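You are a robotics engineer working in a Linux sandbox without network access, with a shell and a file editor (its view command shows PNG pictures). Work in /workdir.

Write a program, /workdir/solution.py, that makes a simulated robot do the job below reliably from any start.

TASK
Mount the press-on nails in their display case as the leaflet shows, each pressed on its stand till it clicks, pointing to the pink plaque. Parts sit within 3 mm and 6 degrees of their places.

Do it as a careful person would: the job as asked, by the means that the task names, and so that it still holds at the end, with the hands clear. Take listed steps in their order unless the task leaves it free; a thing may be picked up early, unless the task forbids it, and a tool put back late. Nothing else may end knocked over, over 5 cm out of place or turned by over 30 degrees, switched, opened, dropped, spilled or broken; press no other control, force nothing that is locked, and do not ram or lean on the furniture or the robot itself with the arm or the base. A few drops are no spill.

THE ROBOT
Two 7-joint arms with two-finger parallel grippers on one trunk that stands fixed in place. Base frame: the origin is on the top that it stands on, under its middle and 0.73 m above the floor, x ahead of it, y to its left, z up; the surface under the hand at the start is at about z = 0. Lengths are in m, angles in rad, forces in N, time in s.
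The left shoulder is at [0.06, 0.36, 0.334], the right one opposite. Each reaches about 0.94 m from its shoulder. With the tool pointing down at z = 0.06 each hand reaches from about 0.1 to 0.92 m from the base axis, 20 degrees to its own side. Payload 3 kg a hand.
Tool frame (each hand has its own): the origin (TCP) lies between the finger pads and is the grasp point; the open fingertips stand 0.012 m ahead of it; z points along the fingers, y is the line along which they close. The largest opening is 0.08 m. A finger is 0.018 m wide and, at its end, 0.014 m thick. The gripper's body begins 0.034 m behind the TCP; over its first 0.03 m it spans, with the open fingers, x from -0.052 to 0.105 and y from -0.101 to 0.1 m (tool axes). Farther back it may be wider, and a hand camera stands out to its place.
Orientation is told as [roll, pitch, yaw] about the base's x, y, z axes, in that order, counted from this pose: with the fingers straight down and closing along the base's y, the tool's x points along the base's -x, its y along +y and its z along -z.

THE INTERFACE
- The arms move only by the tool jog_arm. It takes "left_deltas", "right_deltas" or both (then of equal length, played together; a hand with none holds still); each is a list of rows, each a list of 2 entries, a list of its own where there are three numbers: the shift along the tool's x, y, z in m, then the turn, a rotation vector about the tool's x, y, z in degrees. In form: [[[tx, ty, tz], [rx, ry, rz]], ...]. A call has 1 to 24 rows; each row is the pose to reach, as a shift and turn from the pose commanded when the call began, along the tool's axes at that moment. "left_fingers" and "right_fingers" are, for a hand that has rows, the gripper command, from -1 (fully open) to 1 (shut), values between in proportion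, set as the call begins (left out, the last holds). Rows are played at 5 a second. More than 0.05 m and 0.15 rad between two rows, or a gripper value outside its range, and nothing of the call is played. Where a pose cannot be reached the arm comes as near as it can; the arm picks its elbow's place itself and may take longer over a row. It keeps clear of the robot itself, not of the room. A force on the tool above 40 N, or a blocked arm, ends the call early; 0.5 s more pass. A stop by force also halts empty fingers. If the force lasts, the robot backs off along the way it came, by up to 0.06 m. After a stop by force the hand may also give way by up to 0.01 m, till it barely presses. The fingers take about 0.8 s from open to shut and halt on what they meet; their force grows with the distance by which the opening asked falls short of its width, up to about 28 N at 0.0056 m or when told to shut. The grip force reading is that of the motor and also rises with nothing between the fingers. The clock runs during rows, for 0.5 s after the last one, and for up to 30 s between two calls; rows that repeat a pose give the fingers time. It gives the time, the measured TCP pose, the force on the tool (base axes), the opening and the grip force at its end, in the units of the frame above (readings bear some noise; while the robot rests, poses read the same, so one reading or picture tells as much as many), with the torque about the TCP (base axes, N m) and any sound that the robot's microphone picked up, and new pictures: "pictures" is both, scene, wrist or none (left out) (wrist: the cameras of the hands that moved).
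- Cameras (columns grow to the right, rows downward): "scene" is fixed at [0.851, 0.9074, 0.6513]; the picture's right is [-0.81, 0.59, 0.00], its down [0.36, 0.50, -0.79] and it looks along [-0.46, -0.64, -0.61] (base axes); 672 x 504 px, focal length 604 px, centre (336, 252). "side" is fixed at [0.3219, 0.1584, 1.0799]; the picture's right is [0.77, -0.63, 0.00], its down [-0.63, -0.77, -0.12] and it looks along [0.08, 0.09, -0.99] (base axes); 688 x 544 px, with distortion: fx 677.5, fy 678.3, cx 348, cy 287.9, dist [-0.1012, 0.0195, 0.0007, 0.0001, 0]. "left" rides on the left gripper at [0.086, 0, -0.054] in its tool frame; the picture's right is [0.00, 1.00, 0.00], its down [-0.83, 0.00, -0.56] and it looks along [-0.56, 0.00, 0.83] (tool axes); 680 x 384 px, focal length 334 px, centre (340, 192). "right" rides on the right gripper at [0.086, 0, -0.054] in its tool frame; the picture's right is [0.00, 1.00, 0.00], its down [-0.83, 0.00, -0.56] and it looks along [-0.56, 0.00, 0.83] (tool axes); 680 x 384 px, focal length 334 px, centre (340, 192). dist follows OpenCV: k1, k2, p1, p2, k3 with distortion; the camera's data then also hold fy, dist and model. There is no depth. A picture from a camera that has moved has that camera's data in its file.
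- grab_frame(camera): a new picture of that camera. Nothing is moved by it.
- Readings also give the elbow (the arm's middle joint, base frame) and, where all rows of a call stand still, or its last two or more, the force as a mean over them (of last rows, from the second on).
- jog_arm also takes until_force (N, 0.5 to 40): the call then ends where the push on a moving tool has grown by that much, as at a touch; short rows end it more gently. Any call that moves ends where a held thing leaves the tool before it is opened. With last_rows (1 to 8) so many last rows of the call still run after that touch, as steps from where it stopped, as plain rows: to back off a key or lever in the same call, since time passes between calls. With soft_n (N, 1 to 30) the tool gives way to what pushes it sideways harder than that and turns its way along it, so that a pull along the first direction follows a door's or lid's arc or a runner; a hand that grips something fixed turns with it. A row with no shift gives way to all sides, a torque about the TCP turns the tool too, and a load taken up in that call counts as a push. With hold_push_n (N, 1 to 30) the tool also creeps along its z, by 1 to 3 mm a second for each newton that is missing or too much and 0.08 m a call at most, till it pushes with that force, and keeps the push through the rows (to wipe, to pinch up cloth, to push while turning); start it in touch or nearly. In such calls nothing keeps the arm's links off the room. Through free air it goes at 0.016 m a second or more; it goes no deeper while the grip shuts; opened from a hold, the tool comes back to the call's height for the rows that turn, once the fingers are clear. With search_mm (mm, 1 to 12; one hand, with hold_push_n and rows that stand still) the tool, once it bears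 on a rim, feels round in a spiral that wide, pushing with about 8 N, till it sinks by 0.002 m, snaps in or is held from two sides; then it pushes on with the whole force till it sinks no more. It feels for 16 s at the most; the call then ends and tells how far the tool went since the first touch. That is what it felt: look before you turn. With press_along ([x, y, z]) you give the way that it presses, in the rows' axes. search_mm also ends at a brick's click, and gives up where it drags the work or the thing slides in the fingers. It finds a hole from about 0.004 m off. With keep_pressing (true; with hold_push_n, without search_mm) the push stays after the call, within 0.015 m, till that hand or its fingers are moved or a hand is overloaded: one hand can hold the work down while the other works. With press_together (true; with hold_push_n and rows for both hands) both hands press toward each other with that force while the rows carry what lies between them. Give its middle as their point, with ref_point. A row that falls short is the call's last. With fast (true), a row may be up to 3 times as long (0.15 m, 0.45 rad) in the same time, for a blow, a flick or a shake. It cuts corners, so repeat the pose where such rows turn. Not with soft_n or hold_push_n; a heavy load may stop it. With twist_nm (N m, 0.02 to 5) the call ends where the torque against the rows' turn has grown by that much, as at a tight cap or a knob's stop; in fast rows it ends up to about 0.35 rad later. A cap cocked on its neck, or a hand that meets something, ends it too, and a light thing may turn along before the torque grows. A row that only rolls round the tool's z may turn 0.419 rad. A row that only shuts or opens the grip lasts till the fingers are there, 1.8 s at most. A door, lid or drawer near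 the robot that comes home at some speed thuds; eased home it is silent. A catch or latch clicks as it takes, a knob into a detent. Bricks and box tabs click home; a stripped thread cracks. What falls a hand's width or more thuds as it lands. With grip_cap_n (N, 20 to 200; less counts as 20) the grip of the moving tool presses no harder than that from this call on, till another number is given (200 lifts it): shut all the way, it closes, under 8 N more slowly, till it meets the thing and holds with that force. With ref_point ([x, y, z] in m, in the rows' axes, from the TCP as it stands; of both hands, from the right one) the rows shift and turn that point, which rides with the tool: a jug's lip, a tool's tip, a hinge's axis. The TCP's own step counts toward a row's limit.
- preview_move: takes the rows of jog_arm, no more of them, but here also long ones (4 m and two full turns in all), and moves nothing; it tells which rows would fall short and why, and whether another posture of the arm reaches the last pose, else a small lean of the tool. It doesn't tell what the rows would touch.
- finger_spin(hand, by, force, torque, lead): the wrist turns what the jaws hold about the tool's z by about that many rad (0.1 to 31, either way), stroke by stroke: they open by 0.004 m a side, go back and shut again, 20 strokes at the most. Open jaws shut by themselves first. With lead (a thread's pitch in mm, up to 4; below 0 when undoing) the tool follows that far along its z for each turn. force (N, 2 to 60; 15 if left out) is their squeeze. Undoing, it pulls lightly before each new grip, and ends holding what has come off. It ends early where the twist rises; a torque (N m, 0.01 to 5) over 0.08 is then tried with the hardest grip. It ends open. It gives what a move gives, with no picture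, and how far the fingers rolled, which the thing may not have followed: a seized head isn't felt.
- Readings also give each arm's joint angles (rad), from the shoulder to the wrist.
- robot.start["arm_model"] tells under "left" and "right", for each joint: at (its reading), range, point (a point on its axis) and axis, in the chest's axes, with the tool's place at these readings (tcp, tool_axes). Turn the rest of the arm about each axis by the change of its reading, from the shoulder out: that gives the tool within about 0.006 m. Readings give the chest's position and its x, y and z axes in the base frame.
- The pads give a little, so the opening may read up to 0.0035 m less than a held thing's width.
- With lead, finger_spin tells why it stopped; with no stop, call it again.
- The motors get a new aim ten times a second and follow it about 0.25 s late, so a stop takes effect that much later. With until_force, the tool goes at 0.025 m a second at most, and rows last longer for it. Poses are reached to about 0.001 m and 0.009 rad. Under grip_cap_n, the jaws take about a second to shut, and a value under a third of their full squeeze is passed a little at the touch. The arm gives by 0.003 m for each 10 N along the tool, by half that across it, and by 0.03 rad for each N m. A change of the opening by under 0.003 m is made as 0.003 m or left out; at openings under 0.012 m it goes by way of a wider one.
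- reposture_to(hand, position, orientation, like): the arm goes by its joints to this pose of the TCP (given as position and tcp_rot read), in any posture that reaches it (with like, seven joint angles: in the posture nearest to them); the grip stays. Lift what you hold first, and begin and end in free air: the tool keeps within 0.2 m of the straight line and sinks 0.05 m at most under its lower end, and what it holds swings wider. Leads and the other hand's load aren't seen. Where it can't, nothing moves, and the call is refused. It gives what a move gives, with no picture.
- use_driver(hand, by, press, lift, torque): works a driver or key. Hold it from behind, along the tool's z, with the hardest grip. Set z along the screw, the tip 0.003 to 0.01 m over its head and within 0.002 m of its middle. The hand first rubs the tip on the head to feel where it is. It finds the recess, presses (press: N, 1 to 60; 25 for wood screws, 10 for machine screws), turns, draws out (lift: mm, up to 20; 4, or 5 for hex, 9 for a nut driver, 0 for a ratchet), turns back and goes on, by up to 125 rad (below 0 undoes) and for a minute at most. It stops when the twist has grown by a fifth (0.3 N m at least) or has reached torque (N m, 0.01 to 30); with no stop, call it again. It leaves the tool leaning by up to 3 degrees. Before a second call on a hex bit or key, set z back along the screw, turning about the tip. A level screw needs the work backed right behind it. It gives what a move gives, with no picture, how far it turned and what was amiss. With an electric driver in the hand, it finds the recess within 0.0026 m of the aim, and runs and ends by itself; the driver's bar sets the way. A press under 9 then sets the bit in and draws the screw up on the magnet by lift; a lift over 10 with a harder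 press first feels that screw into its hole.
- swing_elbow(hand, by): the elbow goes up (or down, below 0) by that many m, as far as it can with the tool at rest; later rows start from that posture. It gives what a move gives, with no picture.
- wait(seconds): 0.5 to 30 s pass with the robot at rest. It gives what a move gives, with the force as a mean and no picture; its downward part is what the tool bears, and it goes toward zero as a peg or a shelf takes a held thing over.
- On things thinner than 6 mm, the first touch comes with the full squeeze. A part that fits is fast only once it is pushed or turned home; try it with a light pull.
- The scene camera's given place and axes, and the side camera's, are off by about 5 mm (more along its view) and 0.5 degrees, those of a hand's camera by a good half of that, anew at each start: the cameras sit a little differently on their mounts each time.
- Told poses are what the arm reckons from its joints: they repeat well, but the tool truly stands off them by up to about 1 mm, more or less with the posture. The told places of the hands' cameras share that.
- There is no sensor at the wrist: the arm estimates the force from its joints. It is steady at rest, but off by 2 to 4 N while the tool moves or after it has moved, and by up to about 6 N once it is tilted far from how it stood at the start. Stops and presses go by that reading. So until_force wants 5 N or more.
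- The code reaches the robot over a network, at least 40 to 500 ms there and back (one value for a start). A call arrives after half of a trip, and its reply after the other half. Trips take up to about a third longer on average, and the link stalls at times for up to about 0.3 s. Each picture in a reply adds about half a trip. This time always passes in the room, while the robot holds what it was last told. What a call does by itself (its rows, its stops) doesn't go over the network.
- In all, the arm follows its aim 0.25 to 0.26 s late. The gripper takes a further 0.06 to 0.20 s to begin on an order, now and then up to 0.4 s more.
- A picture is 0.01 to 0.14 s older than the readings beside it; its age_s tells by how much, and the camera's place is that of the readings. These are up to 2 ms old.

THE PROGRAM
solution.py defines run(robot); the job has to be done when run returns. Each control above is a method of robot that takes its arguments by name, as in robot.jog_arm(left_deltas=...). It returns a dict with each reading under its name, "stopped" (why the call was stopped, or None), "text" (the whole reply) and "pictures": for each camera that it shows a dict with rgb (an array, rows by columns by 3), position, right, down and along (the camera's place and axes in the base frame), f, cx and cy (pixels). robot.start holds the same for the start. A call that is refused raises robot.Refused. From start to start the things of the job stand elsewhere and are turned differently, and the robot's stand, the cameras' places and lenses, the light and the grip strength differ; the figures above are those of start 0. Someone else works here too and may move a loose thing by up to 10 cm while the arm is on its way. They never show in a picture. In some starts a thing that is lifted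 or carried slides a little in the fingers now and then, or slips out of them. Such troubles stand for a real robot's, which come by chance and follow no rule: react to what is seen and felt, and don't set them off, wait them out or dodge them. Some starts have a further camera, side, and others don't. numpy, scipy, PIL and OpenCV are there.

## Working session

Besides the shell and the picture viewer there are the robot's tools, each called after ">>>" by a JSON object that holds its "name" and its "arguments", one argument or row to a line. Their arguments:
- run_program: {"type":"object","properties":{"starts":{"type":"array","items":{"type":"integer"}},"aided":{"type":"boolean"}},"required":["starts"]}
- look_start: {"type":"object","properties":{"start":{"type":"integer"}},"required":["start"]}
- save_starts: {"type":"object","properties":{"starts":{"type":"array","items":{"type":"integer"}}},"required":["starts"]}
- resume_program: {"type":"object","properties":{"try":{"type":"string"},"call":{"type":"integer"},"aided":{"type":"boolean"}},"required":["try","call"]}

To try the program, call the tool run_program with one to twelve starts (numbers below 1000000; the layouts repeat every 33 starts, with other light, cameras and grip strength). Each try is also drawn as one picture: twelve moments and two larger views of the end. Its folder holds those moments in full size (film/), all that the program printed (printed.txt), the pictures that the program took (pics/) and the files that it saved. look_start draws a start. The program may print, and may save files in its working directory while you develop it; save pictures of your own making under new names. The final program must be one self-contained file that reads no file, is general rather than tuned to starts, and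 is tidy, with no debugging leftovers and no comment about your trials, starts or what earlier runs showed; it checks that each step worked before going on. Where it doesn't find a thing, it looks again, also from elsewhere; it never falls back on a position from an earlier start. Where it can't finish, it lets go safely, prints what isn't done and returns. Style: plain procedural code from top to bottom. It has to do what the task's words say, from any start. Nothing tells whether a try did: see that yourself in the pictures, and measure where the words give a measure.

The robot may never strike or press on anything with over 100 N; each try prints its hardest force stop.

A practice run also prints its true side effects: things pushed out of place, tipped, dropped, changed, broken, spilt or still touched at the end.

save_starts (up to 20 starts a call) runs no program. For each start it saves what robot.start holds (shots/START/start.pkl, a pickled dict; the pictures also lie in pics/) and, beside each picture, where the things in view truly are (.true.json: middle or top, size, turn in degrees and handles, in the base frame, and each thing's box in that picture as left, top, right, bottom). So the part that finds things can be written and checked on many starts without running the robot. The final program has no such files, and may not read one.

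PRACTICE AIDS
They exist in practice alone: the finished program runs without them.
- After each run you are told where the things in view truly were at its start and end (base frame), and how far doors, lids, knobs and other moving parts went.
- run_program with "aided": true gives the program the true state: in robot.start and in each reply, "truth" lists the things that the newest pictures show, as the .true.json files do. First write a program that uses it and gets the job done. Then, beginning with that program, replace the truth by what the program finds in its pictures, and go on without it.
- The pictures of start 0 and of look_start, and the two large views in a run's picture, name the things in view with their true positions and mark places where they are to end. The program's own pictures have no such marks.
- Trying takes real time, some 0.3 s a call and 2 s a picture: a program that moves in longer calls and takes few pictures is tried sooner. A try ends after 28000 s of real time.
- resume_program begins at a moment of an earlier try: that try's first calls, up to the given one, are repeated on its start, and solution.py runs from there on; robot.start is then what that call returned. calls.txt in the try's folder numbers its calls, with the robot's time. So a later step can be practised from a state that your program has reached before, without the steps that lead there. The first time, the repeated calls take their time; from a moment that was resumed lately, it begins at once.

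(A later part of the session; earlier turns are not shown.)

```bash
cd /workdir && cat src/g_job.py
```

```text
# ---------------------------------------------------------------- handling things

def close_on(plan):
    """Shut the fingers on a thing and give the opening asked; on a nail no further than needed, lest they ride up on it."""
    name, hand = plan["name"], plan["hand"]
    least = END_GRIP if by_ends(name, plan["hold"]) else width_across(name) - 0.007 if name in NAILS else 0
    for asked in [*np.arange(width_of(hand) - 0.011, least + 0.003, -0.0035)] * (plan["rough"] and name in NAILS) + [least]:
        set_fingers(hand, asked)
        if width_of(hand) > asked + 0.0012:
            break
    return asked


def grip(plan):
    """Close the fingers on a thing as planned; tells whether it lay where the plan has it."""
    name, hand, hold, things = plan["name"], plan["hand"], plan["hold"], state["things"]
    log("plan", name, hand, "cost %.1f" % plan["cost"], "lean %.2f" % math.asin((plan["pose"] @ hold)[2, 0]))
    things[name] = plan["pose"]
    state["fumbles"][name] += 1
    learn_camera(hand)
    travel(hand, plan["joints"])
    set_fingers(hand, plan["opening"])
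    views = [look(hand)]
    tool = confirm(name, views) @ hold
    if difference(tool, plan["pose"] @ hold) > 0.015:
        return False
    move(hand, at(z=0.06) @ tool, at(z=0.035 if name in (*STANDS, "cover") else 0.02) @ tool, until_force=12)
    pose = confirm(name, views + [look(hand)])
    if difference(pose @ hold, tool) > 0.008:
        return False
    tool = pose @ hold
    if name in NAILS and is_upright(pose) and not is_perched(pose) and not by_ends(name, hold):
        move(hand, at(z=0.008) @ tool, step=0.005, until_force=12)
        if not touch_down(hand, 0.018):
            raise Trouble(f"there is nothing under the {name}")
    else:
        move(hand, at(z=0.015) @ tool, tool, step=0.005, until_force=12)
        if name in NAILS:
            home_in(hand, tool, 0.0008, 0.00025 if is_perched(pose) else 0.001)
    log("before grip", between(tool_of(hand), tool))
    plan["asked"] = close_on(plan)
    expected = 0.03 if by_ends(name, hold) else width_across(name)
    log("after grip", between(tool_of(hand), tool), width_of(hand), "asked", plan["asked"], "rough" * plan["rough"])
    if width_of(hand) < plan["asked"] + 0.0012 or not (plan["rough"] or -0.0045 < width_of(hand) - expected < 0.002):
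        set_fingers(hand, plan["opening"])
        forget(name)
        raise Trouble(f"the fingers didn't get the {name}")
    state["fumbles"][name] = 0
    return True


def pick(plan, tries=0):
    """Take a thing up, for so many tries at its place in the base; tells whether it is in the hand."""
    name, hand, things = plan["name"], plan["hand"], state["things"]
    if not grip(plan):
        return False
    if name in NAILS and is_on_rib(things[name]):
        rib = inverse(things["rack"]) @ things[name]
        state["free ribs"].append(rib)
        state["rib way"] = rib[:3, 1]
    hold = inverse(things[name]) @ tool_of(hand)
    hold = hold @ at(y=inverse(hold)[1, 3])
    state["held"] = {"hand": hand, "name": name, "opening": plan["opening"], "hold": hold, "as taken": hold,
                     "rest": things[name], "tries": tries, "asked": plan["asked"], "width": width_of(hand)}
    aim = state["aim"][hand]
    move(hand, at(z=0.012) @ aim, step=0.004)
    jog(hand, HOVER @ aim)
    return True


def carry(goals):
    """Bring the held thing above the handiest of some goals, and give that goal."""
    held = state["held"]
    planes = obstacles(held["name"], goals[0], state["things"])
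    cost, joints, goal = cheapest(held["hand"], goals, held["hold"], planes, held["opening"] - 0.002)
    log("carry cost %.1f" % cost)
    if joints is None:
        held["tries"] = 0
        raise Trouble(f"the place for the {held['name']} is out of reach")
    travel(held["hand"], joints)
    return goal


def let_go(hand):
    state["held"] = None
    set_fingers(hand, min(width_of(hand) + 0.008, 0.08))
    move(hand, at(z=0.02) @ state["aim"][hand], step=0.005)
    jog(hand, at(z=0.07) @ state["aim"][hand])


def table_goals(name, posture, turns=12):
    """Poses in which a thing can be left on the table in some posture."""
    return [goal for spot in free_spots(name, 0.14 if name == "cover" else 0.07)
            for goal in turned(spot @ grounded(name, posture), turns)]


def set_down(goals=None):
    """Leave the held thing on the table, as it was taken if no goals are given, and look at it anew."""
    held = state["held"]
    hand, name = held["hand"], held["name"]
    goal = carry(goals or table_goals(name, held["rest"]))
    move(hand, at(z=0.05) @ goal @ held["hold"], until_force=12)
    if not touch_down(hand, 0.028):
        touch_down(hand, 0.03)
    state["things"][name] = goal
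    state["held"] = None
    forget(name)
    let_go(hand)


def hand_over():
    """Pass the held nail to the other hand, which takes it from its top side."""
    held = state["held"]
    hand, other, name = held["hand"], OTHER[held["hand"]], held["name"]
    giving, waiting, ends = plan_meeting(hand, name, held["hold"])
    set_fingers(other, END_OPENING)
    travel(hand, giving)
    follow_route(other, waiting)
    check_hold(look(hand))
    tool = state["things"][name] @ ends
    try:
        move(other, tool @ at(z=-0.03), tool, step=0.01, until_force=12)
        set_fingers(other, END_GRIP)
        log("hand over", between(tool_of(other), tool), width_of(other))
        if not END_GRIP + 0.0007 < width_of(other) < 0.03:
            raise Trouble(f"the {other} hand didn't get the {name} nail")
        state["held"] = dict(held, hand=other, hold=ends, opening=END_OPENING, rest=np.eye(4), asked=END_GRIP, width=width_of(other))
    finally:
        empty = OTHER[state["held"]["hand"]] if state["held"] else other
        set_fingers(empty, width_of(empty) + 0.012)
        jog(empty, state["aim"][empty] @ at(z=-0.09))


def drag(plan):
    """Pull a lying nail over the table under the shut fingertips."""
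    name, hand = plan["name"], plan["hand"]
    log("plan drag", name, hand, "cost %.1f" % plan["cost"], "lean %.2f" % math.asin((plan["pose"] @ plan["hold"])[2, 0]))
    learn_camera(hand)
    travel(hand, plan["joints"])
    set_fingers(hand, 0.05)
    tool = at(*(confirm(name, [look(hand)]) - plan["pose"])[:2, 3]) @ plan["pose"] @ plan["hold"]
    set_fingers(hand, 0)
    move(hand, at(z=0.05) @ tool, at(z=0.008) @ tool, until_force=12)
    if touch_down(hand, 0.014, 5) and tool_of(hand)[2, 3] < tool[2, 3] + 0.003:
        end = plan["goal"] @ inverse(plan["pose"]) @ state["aim"][hand]
        jog(hand, end, step=0.004, hold_push_n=6, press_along=(-tool[2, :3]).tolist())
        state["things"][name] = plan["goal"]
    forget(name)
    jog(hand, at(z=0.02) @ state["aim"][hand], step=0.005)


def fetch(name):
    """Get a thing out of a tight spot into the open: one that has fallen by any grip, a nail every other time by dragging."""
    things, state["fumbles"][name] = state["things"], 0
    ways = [(table_goals(name, things[name]), rough_holds if has_fallen(name) else holds)]
    if name in NAILS and has_fallen(name):
        ways.insert(state["fetches"][name] % 2, (ways_out(name), rubs))
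        state["fetches"][name] += 1
    for goals, manner in ways:
        plan = plan_transfer(name, goals, things, manner=manner)
        if plan["cost"] > 12 and make_way(name, goals, plan["cost"], manner):
            return
        if plan["cost"] < np.inf:
            if manner is rubs:
                drag(plan)
            elif pick(plan):
                set_down()
            return
    doubt(name)
    raise Trouble(f"the {name} is out of reach")


def take(plan, goals, tries):
    """Pick a thing up as planned or, if that is awkward, do what makes it easier; tells whether it is in the hand."""
    if plan["cost"] > (5 if tries else 9) and make_way(plan["name"], goals, plan["cost"]):
        return False
    if plan["cost"] == np.inf:
        fetch(plan["name"])
        return False
    return pick(plan, tries)


def set_upright(name):
    """Turn a fallen nail over between the hands, or raise a fallen stand so far that it tips onto its foot when let go."""
    goals = table_goals(name, at(pitch=0.42) if name in STANDS else state["things"][name])
    if not take(plan_transfer(name, goals, state["things"]), goals, 0):
        return
    if name in NAILS:
        hand_over()
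    set_down(goals if name in STANDS else None)


def slide(plan):
    """Slide the base or the rack over the table."""
    name, hand = plan["name"], plan["hand"]
    if not grip(plan):
        return
    change, before, start = plan["goal"] @ inverse(state["things"][name]), tool_of(hand), state["aim"][hand]
    end = pose_from((*(change @ start)[:2, 3], start[2, 3]), turn(2, yaw_of(change)) @ start[:3, :3])
    jog(hand, end, step=0.007, until_force=15)
    state["things"].update(moved_to(name, tool_of(hand) @ inverse(before) @ state["things"][name]))
    let_go(hand)


def make_way(name, goals, cost, manner=holds):
    """Move the cover, the rack or the thing itself, if that makes its way to the goals easier; tells whether it did."""
    things, best, limit, changes = state["things"], None, min(cost, 30), []
    if name in NAILS and is_on_rib(things[name]) and state["free ribs"]:
        changes.append(("rack", small_shifts("rack")))
    if name != "cover" and plan_transfer(name, goals, without(things, "cover"), limit - 1, manner)["cost"] < limit:
        changes.append(("cover", table_goals("cover", things["cover"])))
    if manner is holds:
        changes.append((name, table_goals(name, things[name], 1 if len(alike(name, things[name])) > 2 else 6)))
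    for mover, poses in changes:
        handling, weight = 3 if mover in NAILS else 1, 1 if mover == name else 1 / 3
        for pose in poses:
            after = plan_transfer(name, goals, moved_to(mover, pose), limit - handling, manner)["cost"] + handling
            if after < limit:
                plan = plan_transfer(mover, alike(mover, pose), things, (limit - after) / weight)
                if plan["cost"] < np.inf:
                    best, limit = plan, after + weight * plan["cost"]
    log("make way", name, "%.1f -> %.1f" % (cost, limit), best and best["name"])
    if best and best["name"] == "rack":
        slide(best)
    elif best and pick(best):
        set_down(alike(best["name"], best["goal"]))
    return best is not None


def arrange_base():
    """Slide the empty base a little if that makes its holes much easier to reach."""
    def toil(base, limit):
        things = {**without(state["things"], "cover", *STANDS), "base": base}
        things.update({name: base @ seat(index) for index, name in enumerate(STANDS)})
        total = 0
        for name in ("red", "green", "blue", "purple", "white"):
            goal = base @ place_of(name)
            planes = obstacles(name, goal, things)
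            place_only = min(extra + reach(hand, goal @ hold, planes, opening - 0.002)[0]
                             for extra, hold, opening in holds(name, goal, planes) for hand in SIDE)
            total += min(plan_transfer(name, [goal], things, 7)["cost"], 7 + min(place_only, 20))
            total += min(plan_transfer(name, [goal], {**things, name: goal}, 10, touches)["cost"], 10)
            if total > limit:
                break
        return total

    things = state["things"]
    best, limit = None, toil(things["base"], np.inf) - 5
    log("base awkwardness %.1f" % (limit + 5))
    for pose in small_shifts("base") if limit > 12 else []:
        after = toil(pose, limit)
        if after < limit:
            plan = plan_transfer("base", [pose], things, 3 * (limit - after))
            if plan["cost"] < np.inf:
                best, limit = plan, after + plan["cost"] / 3
    log("base then %.1f" % limit, best is not None)
    if best:
        slide(best)
    state["base arranged"] = not best or difference(things["base"], best["goal"]) < 0.01


# ---------------------------------------------------------------- the job

def line_up(name, place):
    """Bring the held part just above its place; gives the place and the tool's pose for it."""
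    held, things = state["held"], state["things"]
    hand = held["hand"]
    goal = carry(alike(name, things["base"] @ place))
    place, planned = inverse(things["base"]) @ goal, goal @ held["hold"]
    views = [look(hand)]
    check_hold(views[0])
    tool = confirm("base", views) @ place @ held["hold"]
    if difference(tool, planned) > 0.02:
        raise Trouble("the base or the hold isn't as planned")
    move(hand, at(z=0.07) @ tool, at(z=0.058 if name == "cover" else 0.025) @ tool, until_force=12)
    views.append(look(hand))
    check_hold(views[1])
    tool = confirm("base", views) @ place @ held["hold"]
    if name == "cover":
        move(hand, at(z=0.055) @ tool, at(z=0.016) @ tool, step=0.005, until_force=8)
    move(hand, at(z=0.017) @ tool, at(z=0.0105) @ tool, step=0.004, until_force=8)
    home_in(hand, at(z=0.0105) @ tool, 0.0004, 0.0004)
    return place, tool


def sink_in(hand, tool):
    """Lower the held part till it rests in its place; where it lands on an edge, try a little aside."""
    above = state["aim"][hand]
    shifts = sorted(itertools.product(range(-4, 5), (-1, 0, 1)), key=lambda shift: math.hypot(0.6 * shift[0], shift[1]))
    for shift in shifts[:19 if is_held("cover") else 11 if state["held"]["name"] in {*STANDS, *state["clicked"]} else 1]:
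        if any(shift):
            aside = at(*turn(2, yaw_of(tool)) @ (*shift, 0) * 0.001) @ above
            move(hand, above, at(z=0.003) @ aside, aside, step=0.003)
        touch_down(hand, 0.0145, 5)
        log("lowered", shift, between(tool_of(hand), tool))
        if tool_of(hand)[2, 3] < tool[2, 3] + 0.0032:
            return
    state["held"]["tries"] -= 1
    raise Trouble(f"the {state['held']['name']} doesn't go in")


def install(name, place):
    """Put the held part in its place."""
    hand = state["held"]["hand"]
    place, tool = line_up(name, place)
    sink_in(hand, tool)
    state["placed"][name] = place
    let_go(hand)
    review(hand, name)


def review(hand, name):
    """Look at the base and at the part that was just set in it."""
    note("base", state["things"]["base"])
    views = [look(hand)]
    confirm("base", views)
    check_placed(name, views)


def press_on(name):
    """Press a nail onto its stand with the shut fingertips, harder and harder, till it clicks."""
    things = state["things"]
    plan = plan_transfer(name, [things[name]], things, manner=touches)
    if plan["cost"] > 12 and make_way(name, [things[name]], plan["cost"], touches):
        return
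    if plan["cost"] == np.inf:
        raise Trouble(f"the {name} nail is out of reach")
    hand = plan["hand"]
    log("press plan", name, hand, "cost %.1f" % plan["cost"], "lean %.2f" % math.asin(plan["hold"][2, 0]), "yaw %.0f" % math.degrees(yaw_of(plan["hold"])))
    learn_camera(hand)
    travel(hand, plan["joints"])
    set_fingers(hand, plan["opening"])
    tool = confirm("base", [look(hand)]) @ place_of(name) @ plan["hold"]
    move(hand, at(z=0.05) @ tool, at(z=0.01) @ tool, until_force=8)
    home_in(hand, at(z=0.01) @ tool, 0.0006, 0.0008)
    touch_down(hand, 0.014, 5)
    touching = aim = state["aim"][hand]
    while name not in state["clicked"] and state["reading"][hand + "_wrist_force"][2] < 31 and aim[2, 3] > touching[2, 3] - 0.025:
        aim = at(*0.8 * (touching - tool_of(hand))[:2, 3], -0.0022) @ aim
        stopped = jog(hand, aim)["stopped"]
        log("press", between(tool_of(hand), tool), state["reading"][hand + "_wrist_force"], name in state["clicked"])
        if stopped or tool_of(hand)[2, 3] < tool[2, 3] - 0.004:
            break
    jog(hand, touching, at(z=0.01) @ touching, step=0.004)
    jog(hand, HOVER @ touching)
    set_fingers(hand, 0.03)
    if name not in state["clicked"]:
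        forget(name)
        raise Trouble(f"the {name} nail didn't click")
    review(hand, name)
    state["inspected"] &= name != NAILS[-1]


def straighten(name):
    """Turn a nail that sits crooked on its stand, without lifting it."""
    plan = plan_transfer(name, [state["things"]["base"] @ place_of(name)], state["things"])
    state["turns"][name] += 1
    log("straighten", name, "%.1f" % plan["cost"])
    if plan["cost"] < np.inf:
        slide(plan)
    state["placed"][name], state["inspected"] = place_of(name), False


def steps_left():
    """The leaflet's steps that aren't done: what each is called, the parts that would do, and their place."""
    loose = [name for name in STANDS if name not in state["placed"]]
    return ([(f"stand in hole {index + 1}", loose, seat(index)) for index in range(5) if stand_in(index) is None]
            + [(name + " nail" * (name in NAILS), [name], place_of(name))
               for name in (*NAILS, "cover") if name not in state["placed"] or name not in {*state["clicked"], "cover"}])


def work_on(names, place):
    """Do the next thing that brings one of these parts to a place in the base."""
    things, held = state["things"], state["held"]
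    goals = alike(names[0], things["base"] @ place)
    if held:
        if held["name"] in names and held["tries"] > 0:
            install(held["name"], place)
        else:
            set_down()
        return
    if names[0] in state["placed"]:
        press_on(names[0])
        return
    off = between(goals[0], things[names[0]])
    if names[0] in NAILS and np.linalg.norm(off[:3]) < 0.004 and np.linalg.norm(off[3:]) < 0.6 and state["turns"][names[0]] < 4:
        straighten(names[0])
        return
    fallen = [name for name in names if not is_upright(things[name]) or has_fallen(name) and state["fumbles"][name] > 2]
    names = [name for name in names if name not in fallen]
    if fallen and (not names or state["setbacks"] < 5):
        (fetch if state["fumbles"][fallen[0]] > 2 else set_upright)(fallen[0])
        return
    plan = {"cost": np.inf, "name": names[0]}
    for name in sorted(names, key=lambda name: apart(things[name], goals[0])):
        plan = min(plan, plan_transfer(name, goals, things, plan["cost"] - 0.5), key=lambda option: option["cost"])
    take(plan, goals, 3)


def back_off():
    """Bring the hands up into free air."""
    for hand in SIDE:
        rise(hand, 0.16 if is_held("cover") else 0.12)


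def begin(robot):
    """The hands start over the work, so the wall is on the side away from them."""
    side = 1 if robot.start["left_position"][1] + robot.start["right_position"][1] > 0 else -1
    state.update({"robot": robot, "reading": dict(robot.start), "near": "left" if side > 0 else "right",
                  "along": np.array([1, side, 0]) / math.sqrt(2), "inward": np.array([1, -side, 0]) / math.sqrt(2),
                  "things": {}, "last seen": {}, "home": {}, "placed": {}, "held": None, "clicked": set(),
                  "free ribs": [], "base arranged": False, "inspected": True, "rng": np.random.default_rng(0),
                  "mistaken": [], "failed": [], "setbacks": 0,
                  **{kind: collections.Counter() for kind in ("fumbles", "fetches", "turns", "askew")},
                  "mount": {hand: CAMERA for hand in SIDE}, "calibrated": set(),
                  "table tint": {hand: np.float32([0.22, 0.03, 4.8]) for hand in SIDE}})
    state["aim"] = {hand: tool_of(hand) for hand in SIDE}


def finish():
    """Leave the hands empty and clear of everything."""
    try:
        back_off()
        if state["held"]:
            set_down()
    except Trouble as trouble:
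        print(trouble)
    if state["held"]:
        hand = state["held"]["hand"]
        state["held"] = None
        while tool_of(hand)[2, 3] > 0.02 and not jog(hand, at(z=-0.03) @ state["aim"][hand], step=0.002, until_force=6)["stopped"]:
            pass
        set_fingers(hand, min(width_of(hand) + 0.008, 0.08))
    for hand in SIDE:
        rise(hand, 0.2)


def run(robot):
    begin(robot)
    for hand in SIDE:
        rise(hand, 0.34)
    effort = {}
    while steps_left():
        step, names, place = steps_left()[0]
        if step not in effort:
            state["setbacks"] = 0
        effort[step] = effort.get(step, 0) + 1
        if effort[step] > 70:
            break
        try:
            back_off()
            find_missing()
            if not state["base arranged"]:
                arrange_base()
            elif state["placed"] and not state["inspected"] and not state["held"]:
                inspect_base()
            else:
                work_on(names, place)
        except (Trouble, robot.Refused) as trouble:
            print(f"{step}: {trouble}")
            log("TROUBLE", step, trouble)
            state["setbacks"] += 1
            if state["held"]:
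                state["held"]["tries"] -= 1
            effort[step] += 16 if str(trouble).startswith("can't find") else 1
    finish()
    if steps_left():
        print("Not done: " + ", ".join(step for step, _, _ in steps_left()))
```

```bash
cd /workdir && cat src/b_things.py src/c_plan.py
```

```text
# ---------------------------------------------------------------- the things

NAILS = ("red", "blue", "white", "purple", "green")  # as in the leaflet, from the left behind the plaque
STANDS = tuple(f"stand {number}" for number in range(5))
TABLE_EDGE, WALL = -0.29, 0.56
PITCH = 0.038
PLINTH = 0.014
ON_RIB = 0.0302
ON_STAND = 0.058
END_OPENING, END_GRIP = 0.042, 0.0256  # the openings to ask before and for a grip on a nail's ends
LYING = at(z=0.0107, pitch=1.8)


def box(length, width, bottom, top, y=0.0):
    """Points along the long edges of a box."""
    return np.array([[x, y + side * width / 2, z] for x in np.linspace(-length / 2, length / 2, 9)
                     for side in (-1, 1) for z in (bottom, top)])


def rings(*profile, x=0.0):
    """Points on circles round an upright axis, each given by radius and height."""
    return np.array([[x + radius * math.cos(angle), radius * math.sin(angle), z] for radius, z in profile
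                     for angle in np.arange(0, 2 * math.pi, math.pi / 12)])


def part(tint, points, wall=0.0):
    """A convex piece of a shape. A flat one tops a wall this high, or is the mouth of a hole if below 0."""
    return tint, points, wall


def shell(tint, width, stations=slice(None)):
    """The two halves of a nail, which arches over its x and points along its -y."""
    outline = ((0.0148, 0.42), (0.0125, 0.75), (0.009, 0.95), (0.003, 1), (-0.003, 0.94), (-0.0075, 0.77),
               (-0.011, 0.56), (-0.015, 0.17))
    half = np.array([[out * width / 2, y, top - 0.0064 * out ** 1.6 - 4.8 * y ** 2]
                     for y, share in outline[stations] for out in np.linspace(0, share, 4) for top in (0.003, 0.0039)])
    return [part(tint, half), part(tint, half * (-1, 1, 1))]


def finger_pads(width):
    corners = ((0.0091, -0.0054), (0.0089, 0.0092), (0.0057, 0.012))
    pad = np.array([[way * x, width / 2 + y, z] for x, z in corners
                    for way, back in ((1, 0.0093), (-1, 0.0081)) for y in (0.0002, back)])
    return [part("dark", pad), part("dark", pad * (1, -1, 1))]


# Each shape lists its parts from the bottom up.
SHAPES = {
    "leaflet": [part("pale", box(0.42, 0.193, 0, 0)),
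                part("pale", np.vstack([box(0.42, 0.193, 0, 0), box(0.42, 0.04, 0.265, 0.265, 0.0765)]))],
    "base": [part("dark", box(0.2255, 0.0695, PLINTH, PLINTH), PLINTH),
             part("plaque", box(0.101, 0.007, PLINTH, PLINTH, -0.0307), PLINTH),
             part("white", box(0.2032, 0.0472, 0.021, 0.021), 0.007)]
    + [part("dark", rings((0.0112, 0.021), x=index * PITCH), -0.007) for index in range(-2, 3)],
    "rack": [part("wood", box(0.124, 0.16, 0.01, 0.01), 0.003)],
    "cover": [part("cover", box(0.21, 0.054, 0, 0.068))],
    "stand": [part("gold", rings((0.011, 0.0011), (0.011, 0.0075))),
              part("gold", rings((0.006, 0.0075), (0.006, 0.0295), (0.0025, 0.033))),
              part("gold", rings((0.0024, 0.033), (0.0024, 0.043))),
              part("white", rings((0.0026, 0.043), (0.0026, 0.0444), (0.0012, 0.047)))],
    "red": shell("red", 0.0177),
    "blue": shell("blue", 0.0149),
    "white": shell("pale", 0.0161),
    "purple": shell("purple", 0.0149, slice(6)) + shell("pale", 0.0149, slice(5, None)),
    "green": shell("green", 0.0137)}
RIB = box(0.004, 0.03, -0.02, 0)
COVER_RIM = ([part("rim", box(0.2102, 0.003, 0, 0.0027, side * 0.0257)) for side in (1, -1)]
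             + [part("rim", box(0.003, 0.0544, 0, 0.0027) + (side * 0.1036, 0, 0)) for side in (1, -1)])


def shape_of(name):
    return SHAPES[name.split()[0]]


def points_of(name):
    return np.vstack([points for _, points, _ in shape_of(name)])


def is_upright(pose):
    return pose[2, 2] > 0.9


def grounded(name, pose):
    """A thing in the posture that it has in this pose, at the origin and touching the table."""
    return pose_from((0, 0, -(points_of(name) @ pose[2, :3]).min()), pose[:3, :3])


def seat(index):
    """Where a stand belongs, in the base's axes."""
    return at((index - 2) * PITCH, 0, PLINTH)


MAST_FOOT = rings((0.042, 0), (0.042, 0.09))
MAST_PLATE = box(0.184, 0.052, 0.09, 0.104) - (0.018, 0, 0)


def room_point(along, inward, height=0.0):
    """A point given along the wall and toward it."""
    return along * state["along"] + inward * state["inward"] + (0, 0, height)


def bounds(points, yaw=0.0, lean=0.0):
    """Six planes that bound some points and all below them; the one in front may lean back."""
    normals = np.array([[1, 0, 0], [-1, 0, 0], [0, 1, 0], [0, -1, 0], [0, 0, 1], [0, -math.cos(lean), math.sin(lean)]])
    normals = normals @ turn(2, yaw).T
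    return np.c_[normals, (points @ normals.T).max(0)]


def free_ribs(things):
    """The rack's ribs from which the nails have been taken."""
    return [things["rack"] @ rib for rib in state["free ribs"] if "rack" in things]


def solids(things):
    """Everything that an arm has to keep clear of."""
    wall = pose_from(room_point(0.3, WALL), np.c_[state["along"], state["inward"], (0, 0, 1)])
    blocks = [box(3, 1, 0, 2, 0.5), box(3, 0.22, 0, 0.13)]
    if "leaflet" not in things:
        blocks += [box(0.8, 0.55, 0, 0.27) + (0.15, 0, 0), box(3, 3, 0, 0.085)]
    shelf = np.array([[*-state["inward"], 0.13 - WALL]] * 3 + [[0, 0, -1, -0.71]] * 3)
    found = [shelf, bounds(MAST_FOOT), bounds(MAST_PLATE)] + [bounds(placed(wall, block), yaw_of(wall)) for block in blocks]
    for name, pose in things.items():
        points, yaw = points_of(name), yaw_of(pose)
        if name in STANDS and is_upright(pose):
            points, yaw = points[np.linalg.norm(points[:, :2], axis=1) < 0.007], yaw_of(things.get("base", pose))
        if name == "base":
            found.append(bounds(placed(pose, points[points[:, 2] > PLINTH]), yaw))
            points = points[points[:, 2] <= PLINTH]
        found.append(bounds(placed(pose, points), yaw, 0.52 if name == "leaflet" else 0.0))
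    found += [bounds(placed(rib, RIB), yaw_of(rib)) for rib in free_ribs(things)]
    return np.array(found)


def without(things, *names):
    return {name: pose for name, pose in things.items() if name not in names}


def distance_to(planes, points):
    """How far each point is from the nearest of these solids."""
    sides = planes.swapaxes(0, 1)
    over = sides[..., :3] @ points.reshape(-1, 3).T - sides[..., 3:]
    return over.max(0).min(0).reshape(points.shape[:-1])


def floor_under(point, planes):
    """The height of what lies below a point."""
    heights = np.arange(0, point[2], 0.0005)
    return heights[distance_to(planes, np.outer(heights, (0, 0, 1)) + point * (1, 1, 0)) <= 0].max(initial=0)


def place_of(name):
    """Where a nail or the cover belongs, in the base's axes."""
    return at(z=PLINTH) if name == "cover" else seat(NAILS.index(name)) @ at(0, -0.0018, ON_STAND - PLINTH)


# ---------------------------------------------------------------- choosing postures

HOVER = at(z=0.09)
HAND_BALLS = ARM_BALLS[ARM_BALLS[:, 0] == 6, 1:]


def finger_balls(opening):
    return np.array([[0, side * (opening / 2 + out), z, radius] for side in (1, -1)
                     for out, z, radius in ((0.007, 0.004, 0.008), (0.013, -0.018, 0.012))])


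def ball_gap(tools, balls, planes):
    """How far some balls that ride with the tool stay from these solids, over all the poses."""
    return min((distance_to(planes, placed(tool, balls[:, :3])) - balls[:, 3]).min() for tool in tools)


def room_gap(hand, joints, planes):
    """For each posture, how far the arm stays from the room."""
    centres = arm_balls(hand, joints)[:, 3:]
    return (np.minimum(distance_to(planes, centres), centres[..., 2]) - ARM_BALLS[3:, 4]).min(1)


def rest_posture(hand):
    """Folded out of the other arm's way."""
    if hand == state["near"]:
        return np.array([-1.3, -0.1, 0, 2.3, 0, 0.95, -0.8])
    return np.array([0.15, -0.95, 0, 2.85, 0, 1.25, -0.6])


def awkwardness(hand, joints, planes, least_slack):
    """For each posture, how awkward it is; endless if it can't be used."""
    slack = np.minimum(joints - LOW, HIGH - joints).min(1)
    own, room = own_gap(hand, joints, rest_posture(OTHER[hand])), room_gap(hand, joints, planes)
    cost = (4 * np.maximum(0.25 - slack, 0) + 40 * np.maximum(0.035 - own, 0) + 600 * np.maximum(0.01 - own, 0)
            + 60 * np.maximum(0.015 - room, 0) + 0.5 * np.maximum(np.abs(joints[:, 4]) - 0.8, 0)
            + 0.3 * np.abs(joints[:, 2]) + 3 * np.maximum(0.8 - joints[:, 3], 0)
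            + 4 * (np.abs(joints[:, 4]) > 2) * (joints[:, 3] > 2.75))
    return np.where((slack > least_slack) & (own > -0.004) & (room > 0.003) & (joints[:, 3] > 0.62), cost, np.inf)


def usable_postures(hand, tool, planes):
    """The postures in which the arm can be sent to a tool pose, and what each costs."""
    joints = postures(hand, tool)
    joints = joints[(np.abs(joints[:, 2]) < 1.5) & (np.minimum(joints - LOW, HIGH - joints).min(1) > 0.14)]
    cost = awkwardness(hand, joints, planes, 0.14) if len(joints) else np.zeros(0)
    cost += 12 * sum(other == hand and apart(pose, tool) < 0.02 and np.trace(pose[:3, :3].T @ tool[:3, :3]) > 2.985
                     for other, pose in state["failed"])
    return joints[cost < np.inf], cost[cost < np.inf]


def reach(hand, tool, planes, opening):
    """The cost of working at a pose, and the posture from which to go down to it."""
    way = [at(z=rise) @ tool for rise in (0, 0.03, 0.06)]
    fingers = ball_gap(way, finger_balls(opening), planes)
    if fingers < 0.0005 or ball_gap(way, HAND_BALLS, planes) < 0.003:
        return np.inf, None
    high, high_cost = usable_postures(hand, HOVER @ tool, planes)
    if not len(high):
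        return np.inf, None
    low = lowered(hand, high, HOVER[2, 3])
    cost = awkwardness(hand, low, planes, 0.05) + 0.5 * high_cost + 4 * np.maximum(np.abs(low - high).max(1) - 0.3, 0)
    return cost.min() + 60 * max(0.008 - fingers, 0), high[cost.argmin()] if cost.min() < np.inf else None


def finger_drop(tool):
    """How far the fingertips reach below the tool's origin."""
    return -(box(0.017, 0, 0, 0.0123) @ tool[2, :3]).min()


def tips_at(point, yaw, lean, gap=0.0007):
    """The tool's pose with the fingertips down to a point; if it leans, their ends pass it by this gap."""
    tool = at(*point, yaw, lean) @ DOWNWARD @ at(lean and math.copysign(0.0085, lean) - gap / lean, 0, -0.0123)
    tool[2, 3] = point[2] + finger_drop(tool)
    return tool


def width_across(name):
    """The width of a thing where it is gripped."""
    return 2 * points_of(name)[:, 0].max() if name in NAILS else {"cover": 0.054, "base": 0.0695, "rack": 0.004}.get(name, 0.012)


def by_ends(name, hold):
    """Whether a hold has a nail's two ends between the fingers."""
    return name in NAILS and abs(hold[1, 1]) > 0.95


def holds(name, pose, planes):
    """The ways to hold a thing as it rests: what each costs, the tool's pose in the thing's axes, the opening before."""
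    if name in NAILS and not is_perched(pose):
        return lying_nail_holds(name, pose, planes)
    lengthwise, spare, leans = pose[:3, 0], 0.022, (0, 0.25, -0.2)
    if name in NAILS:
        grips, lengthwise, spare = [(0, at(0, 0.002, -0.003))], pose[:3, 1], 0.008
        leans = (0, 0.15, -0.15, 0.3, -0.3, 0.45, -0.42, 0.6)
    elif name in STANDS and is_upright(pose):
        grips = [(0, at(z=0.021)), (2, at(z=0.027)), (4, at(z=0.031))]
        leans = (0, 0.25, -0.25, 0.5, -0.45, 0.75, -0.7, 0.9, 1, 1.1)
    elif name in STANDS:
        grips, lengthwise, spare = [(0, at(z=0.0225))], pose[:3, 2], 0.012
        leans = (-0.42, -0.3, -0.15, 0, 0.3, 0.6)
    elif name == "cover":
        grips = [(30 * abs(x), at(x, 0, 0.052)) for x in (0, -0.03, 0.03, -0.06, 0.06, -0.09, 0.09)]
        leans += (0.5, -0.45, 0.75, 1)
    elif name == "base":
        grips = [(10 * abs(x), at(x, 0, 0.009)) for x in (0, -0.05, 0.05, -0.09, 0.09)]
        leans += (0.5, -0.45)
    else:
        grips, spare = [(0, rib @ at(z=-0.007)) for rib in state["free ribs"]], 0.011
        lengthwise = pose[:3, :3] @ state["rib way"]
    found, opening = [], min(width_across(name) + spare, 0.08)
    itself = bounds(placed(pose, points_of(name)), yaw_of(pose))[None]
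    for extra, grip in grips:
        point = (pose @ grip)[:3, 3]
        for yaw in math.atan2(lengthwise[1], lengthwise[0]) + np.array([0, math.pi]):
            floor = max(floor_under(placed(at(*point, yaw), (0, side * opening / 2, 0)), planes) for side in (1, -1))
            for lean in leans if floor < point[2] + 0.002 else ():
                tool = at(*point, yaw, lean) @ DOWNWARD @ at(z=-0.004)
                tool[2, 3] = max(tool[2, 3], floor + finger_drop(tool) + 0.001)
                if name != "cover" or ball_gap([tool], HAND_BALLS, itself) > 0.003:
                    found.append((extra + 3 * abs(lean), inverse(pose) @ tool, opening))
    return found


def lying_nail_holds(name, pose, planes):
    """A nail on its back is taken by its sides; face up, these lie on the ground, so its ends are better."""
    tips = floor_under(pose[:3, 3], planes) + 0.0013
    sides, ends = (*placed(pose, (0, 0.002, 0))[:2], tips), (*pose[:2, 3], tips)
    ways = [(4 * is_upright(pose), sides, yaw, width_across(name) + 0.008) for yaw in (math.pi / 2, -math.pi / 2)]
    ways += [(0, ends, yaw, END_OPENING) for yaw in (0, math.pi) if is_upright(pose)]
    return [(extra + 6 * abs(lean), inverse(pose) @ tips_at(point, yaw_of(pose) + yaw, lean), opening)
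            for extra, point, yaw, opening in ways for lean in (0, 0.15, -0.15, 0.3, -0.3, 0.45)[:6 if is_upright(pose) else 3]]


def rough_holds(name, pose, planes):
    """The ways to get a small thing out of a tight spot, gripped from any side."""
    points, found = placed(pose, points_of(name)), []
    best_yaw = math.pi / 2 * (name in NAILS and not is_upright(pose))
    for yaw, shift, lean in itertools.product(np.arange(0, 6.2, math.pi / 6), (0, 0.005, -0.005), (0, 0.3, -0.3, 0.6)):
        axes = turn(2, yaw_of(pose) + yaw)
        low, middle, high = np.linspace((points @ axes).min(0), (points @ axes).max(0), 3)
        tool = tips_at(axes @ (middle[0] + shift, middle[1], low[2] + 0.0017), yaw_of(pose) + yaw, lean)
        if not (lean and shift):
            found.append((3 * abs(lean) + 200 * abs(shift) + 2 * abs(math.sin(2 * yaw)) + 4 * abs(math.sin(yaw - best_yaw)),
                          inverse(pose) @ tool, high[1] - low[1] + 0.007))
    return found


def touches(name, pose, planes):
    """The ways to set the shut fingertips, or one of the open ones, on a nail's crest, right over its stand."""
    return [(max(40 * lean, -80 * lean) + abs(math.cos(yaw)) + 30 * abs(aside),
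             tips_at((0, 0.0018, 0.0039), yaw, lean, 0.0002) @ at(y=aside), max(2 * abs(aside) - 0.011, 0))
            for yaw in np.arange(0, 6.2, math.pi / 6) for lean in (0, 0.1, -0.1, 0.25, -0.25, 0.45)
            for aside in (0, 0.025, -0.025, 0.045, -0.045)]


def rubs(name, pose, planes):
    """The ways to set the shut fingertips on a lying nail so as to drag it."""
    return [(3 * abs(lean) + 500 * short, inverse(pose) @ tips_at(placed(at(*pose[:3, 3], yaw), (short, 0, 0.0035)), yaw, lean), 0)
            for yaw in np.arange(0, 6.2, math.pi / 8) for lean in (0, 0.3, -0.3, 0.45, -0.45, 0.6, 0.8, 1)
            for short in (0, 0.003)[:1 + (lean > 0.5)]]


def alike(name, pose):
    """The poses in which a thing is just as it is in this one."""
    return turned(pose, 24 if name in STANDS and is_upright(pose) else 2 if name == "cover" else 1)


def cheapest(hand, poses, hold, planes, opening):
    """Of some poses of a held thing, the handiest: its cost, the posture above it and the pose."""
    return min(((*reach(hand, pose @ hold, planes, opening), pose) for pose in poses), key=lambda option: option[0])


def obstacles(name, goal, things):
    """The solids for a hand that takes a thing to a goal: neither the thing nor the stand that it goes on."""
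    return solids({other: pose for other, pose in things.items()
                   if other != name and (other not in STANDS or name not in NAILS or apart(pose, goal) > 0.005)})


def plan_transfer(name, goals, things, limit=np.inf, manner=holds):
    """The handiest way to take a thing to one of some goals, if there is one that costs less than the limit."""
    planes = obstacles(name, goals[0], things)
    later = obstacles(name, goals[0], without(things, *riders(name)))
    ways = manner(name, things[name], planes)
    if len(alike(name, things[name])) > 1:
        ways = [way for way in ways if way[1][0, 0] < 0]
    options = [(extra + 0.6 * (hand != state["near"]), hand, hold, opening) for hand in SIDE for extra, hold, opening in ways]
    best = {"cost": np.inf, "name": name}
    for extra, hand, hold, opening in sorted(options, key=lambda option: option[0]):
        if extra + 0.3 > min(best["cost"], limit):
            break
        pick, joints, pose = cheapest(hand, alike(name, things[name]), hold, planes, opening)
        if extra + pick < min(best["cost"], limit):
            put, _, goal = cheapest(hand, goals, hold, later, opening - 0.002)
            if extra + pick + put < min(best["cost"], limit):
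                best = {"cost": extra + pick + put, "name": name, "hand": hand, "hold": hold, "opening": opening,
                        "joints": joints, "pose": pose, "goal": goal, "rough": manner is rough_holds}
    return best


def plan_meeting(hand, name, hold):
    """Where the two hands can face each other, with a nail's hollow side toward the hand that holds it.

    Gives that hand's posture, the other's posture a little way off, and the other's hold on the nail's ends."""
    planes, other, options = solids(without(state["things"], name)), OTHER[hand], []
    for along, height, slant in itertools.product((0.36, 0.48), (0.17, 0.28), (0, 0.4, 0.8)):
        for spin in np.arange(0.2, 6.2, math.pi / 4):
            nail = (at(*room_point(along, 0.08, height), -SIDE[state["near"]] * slant, roll=SIDE[hand] * math.pi / 2)
                    @ at(yaw=spin))
            giving, giving_cost = usable_postures(hand, nail @ hold, planes)
            for ends in turned(at(z=0.007) @ DOWNWARD, 2) if len(giving) else ():
                waiting, waiting_cost = usable_postures(other, nail @ ends @ at(z=-0.09), planes)
                taking_cost = usable_postures(other, nail @ ends, planes)[1]
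                if len(waiting) and len(taking_cost):
                    options.append((giving_cost.min() + waiting_cost.min() + taking_cost.min() + 5 * height,
                                    giving[giving_cost.argmin()], waiting[waiting_cost.argmin()], ends))
    if not options:
        raise Trouble("the hands can't meet")
    log("meeting cost %.1f" % min(option[0] for option in options))
    return min(options, key=lambda option: option[0])[1:]


def crowding(name, spots, room):
    """How much some places on the table lack of this much room for a thing, and of a fair distance from the robot."""
    feet = np.linalg.norm(spots[:, None, :2] - TRUNK_BALLS[[0, 5, 10], :2], axis=-1).min(1)
    return np.maximum(room - distance_to(solids(without(state["things"], name)), spots), 0) + np.maximum(0.3 - feet, 0) / 2


def ways_out(name):
    """The roomiest of the poses to which a lying nail can be dragged, not toward the table's edge if that is near."""
    pose = state["things"][name]
    shifts = rings((0.07, 0))
    ends = (pose[:3, 3] + shifts) * (1, 1, 0)
    paths = pose[:3, 3] + (0, 0, 0.004) + np.linspace(0.2 * shifts, shifts, 12)
    gap = distance_to(solids(without(state["things"], name)), paths).min(0)
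    lack = (crowding(name, ends, 0.09) + 10 * np.maximum(0.012 - gap, 0)
            + 3 * np.maximum(TABLE_EDGE + 0.1 - ends @ state["inward"], 0))
    return [at(*shift) @ pose for shift in shifts[lack < lack.min() + 0.025]]


def free_spots(name, room):
    """Places on the table this far from everything else: near the thing, near the base and between the arms."""
    things, found = state["things"], []
    spots = np.array([room_point(along, inward, 0.005) for along in np.arange(0.05, 0.85, 0.04)
                      for inward in np.arange(TABLE_EDGE + 0.14, 0.32, 0.04)])
    lack = crowding(name, spots, room)
    for middle in (things[name][:3, 3], things["base"][:3, 3], (0.4, 0, 0), (0.4, 0, 0)):
        spot = spots[(10 * lack + np.linalg.norm(spots - middle, axis=1)).argmin()]
        found.append(at(*spot[:2]))
        lack[np.linalg.norm(spots - spot, axis=1) < 0.09] = np.inf
    return found


def riders(name):
    """The nails that go with a thing when it is slid."""
    things = state["things"]
    return [nail for nail in NAILS if name == "rack" and nail in things and is_on_rib(things[nail])]


def moved_to(name, pose):
    """The things as they would be with one of them elsewhere."""
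    things = state["things"]
    return {**things, **{other: pose @ inverse(things[name]) @ things[other] for other in [name] + riders(name)}}


def is_on_rib(pose):
    return abs(pose[2, 3] - ON_RIB) < 0.004


def is_perched(pose):
    """Whether a nail rests on a rib or on a stand."""
    return is_on_rib(pose) or abs(pose[2, 3] - ON_STAND) < 0.005


def has_fallen(name):
    """Whether a stand or a nail has left its first place and lies about."""
    return name in NAILS + STANDS and name in state["last seen"] and not is_perched(state["things"][name])


def small_shifts(name):
    """Poses to which the base or the rack can be slid while staying close to where it was found."""
    home, things = state["home"][name], state["things"]
    others = solids(without(things, name, *riders("rack")))
    rim = points_of(name) * (1, 1, 0) + (0, 0, 0.005)
    poses = [at(0.04 * math.cos(way), 0.04 * math.sin(way)) @ home @ at(yaw=yaw)
             for yaw in (0, 0.22, -0.22, 0.42, -0.42) for way in np.arange(0, 6.2, math.pi / 4)]
    poses += [home @ at(yaw=yaw) for yaw in (0.42, -0.42)]

    def gap(pose):
        points = placed(pose, rim)
        feet = np.linalg.norm(points[:, None, :2] - TRUNK_BALLS[:10, :2], axis=-1) - TRUNK_BALLS[:10, 3]
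        return min(distance_to(others, points).min(), feet.min())

    needed = min(0.008, gap(things[name]) - 0.001)
    return [pose for pose in poses
            if all(gap(things[name] @ nudge(share * between(things[name], pose))) > needed for share in (0.35, 0.7, 1))]
```

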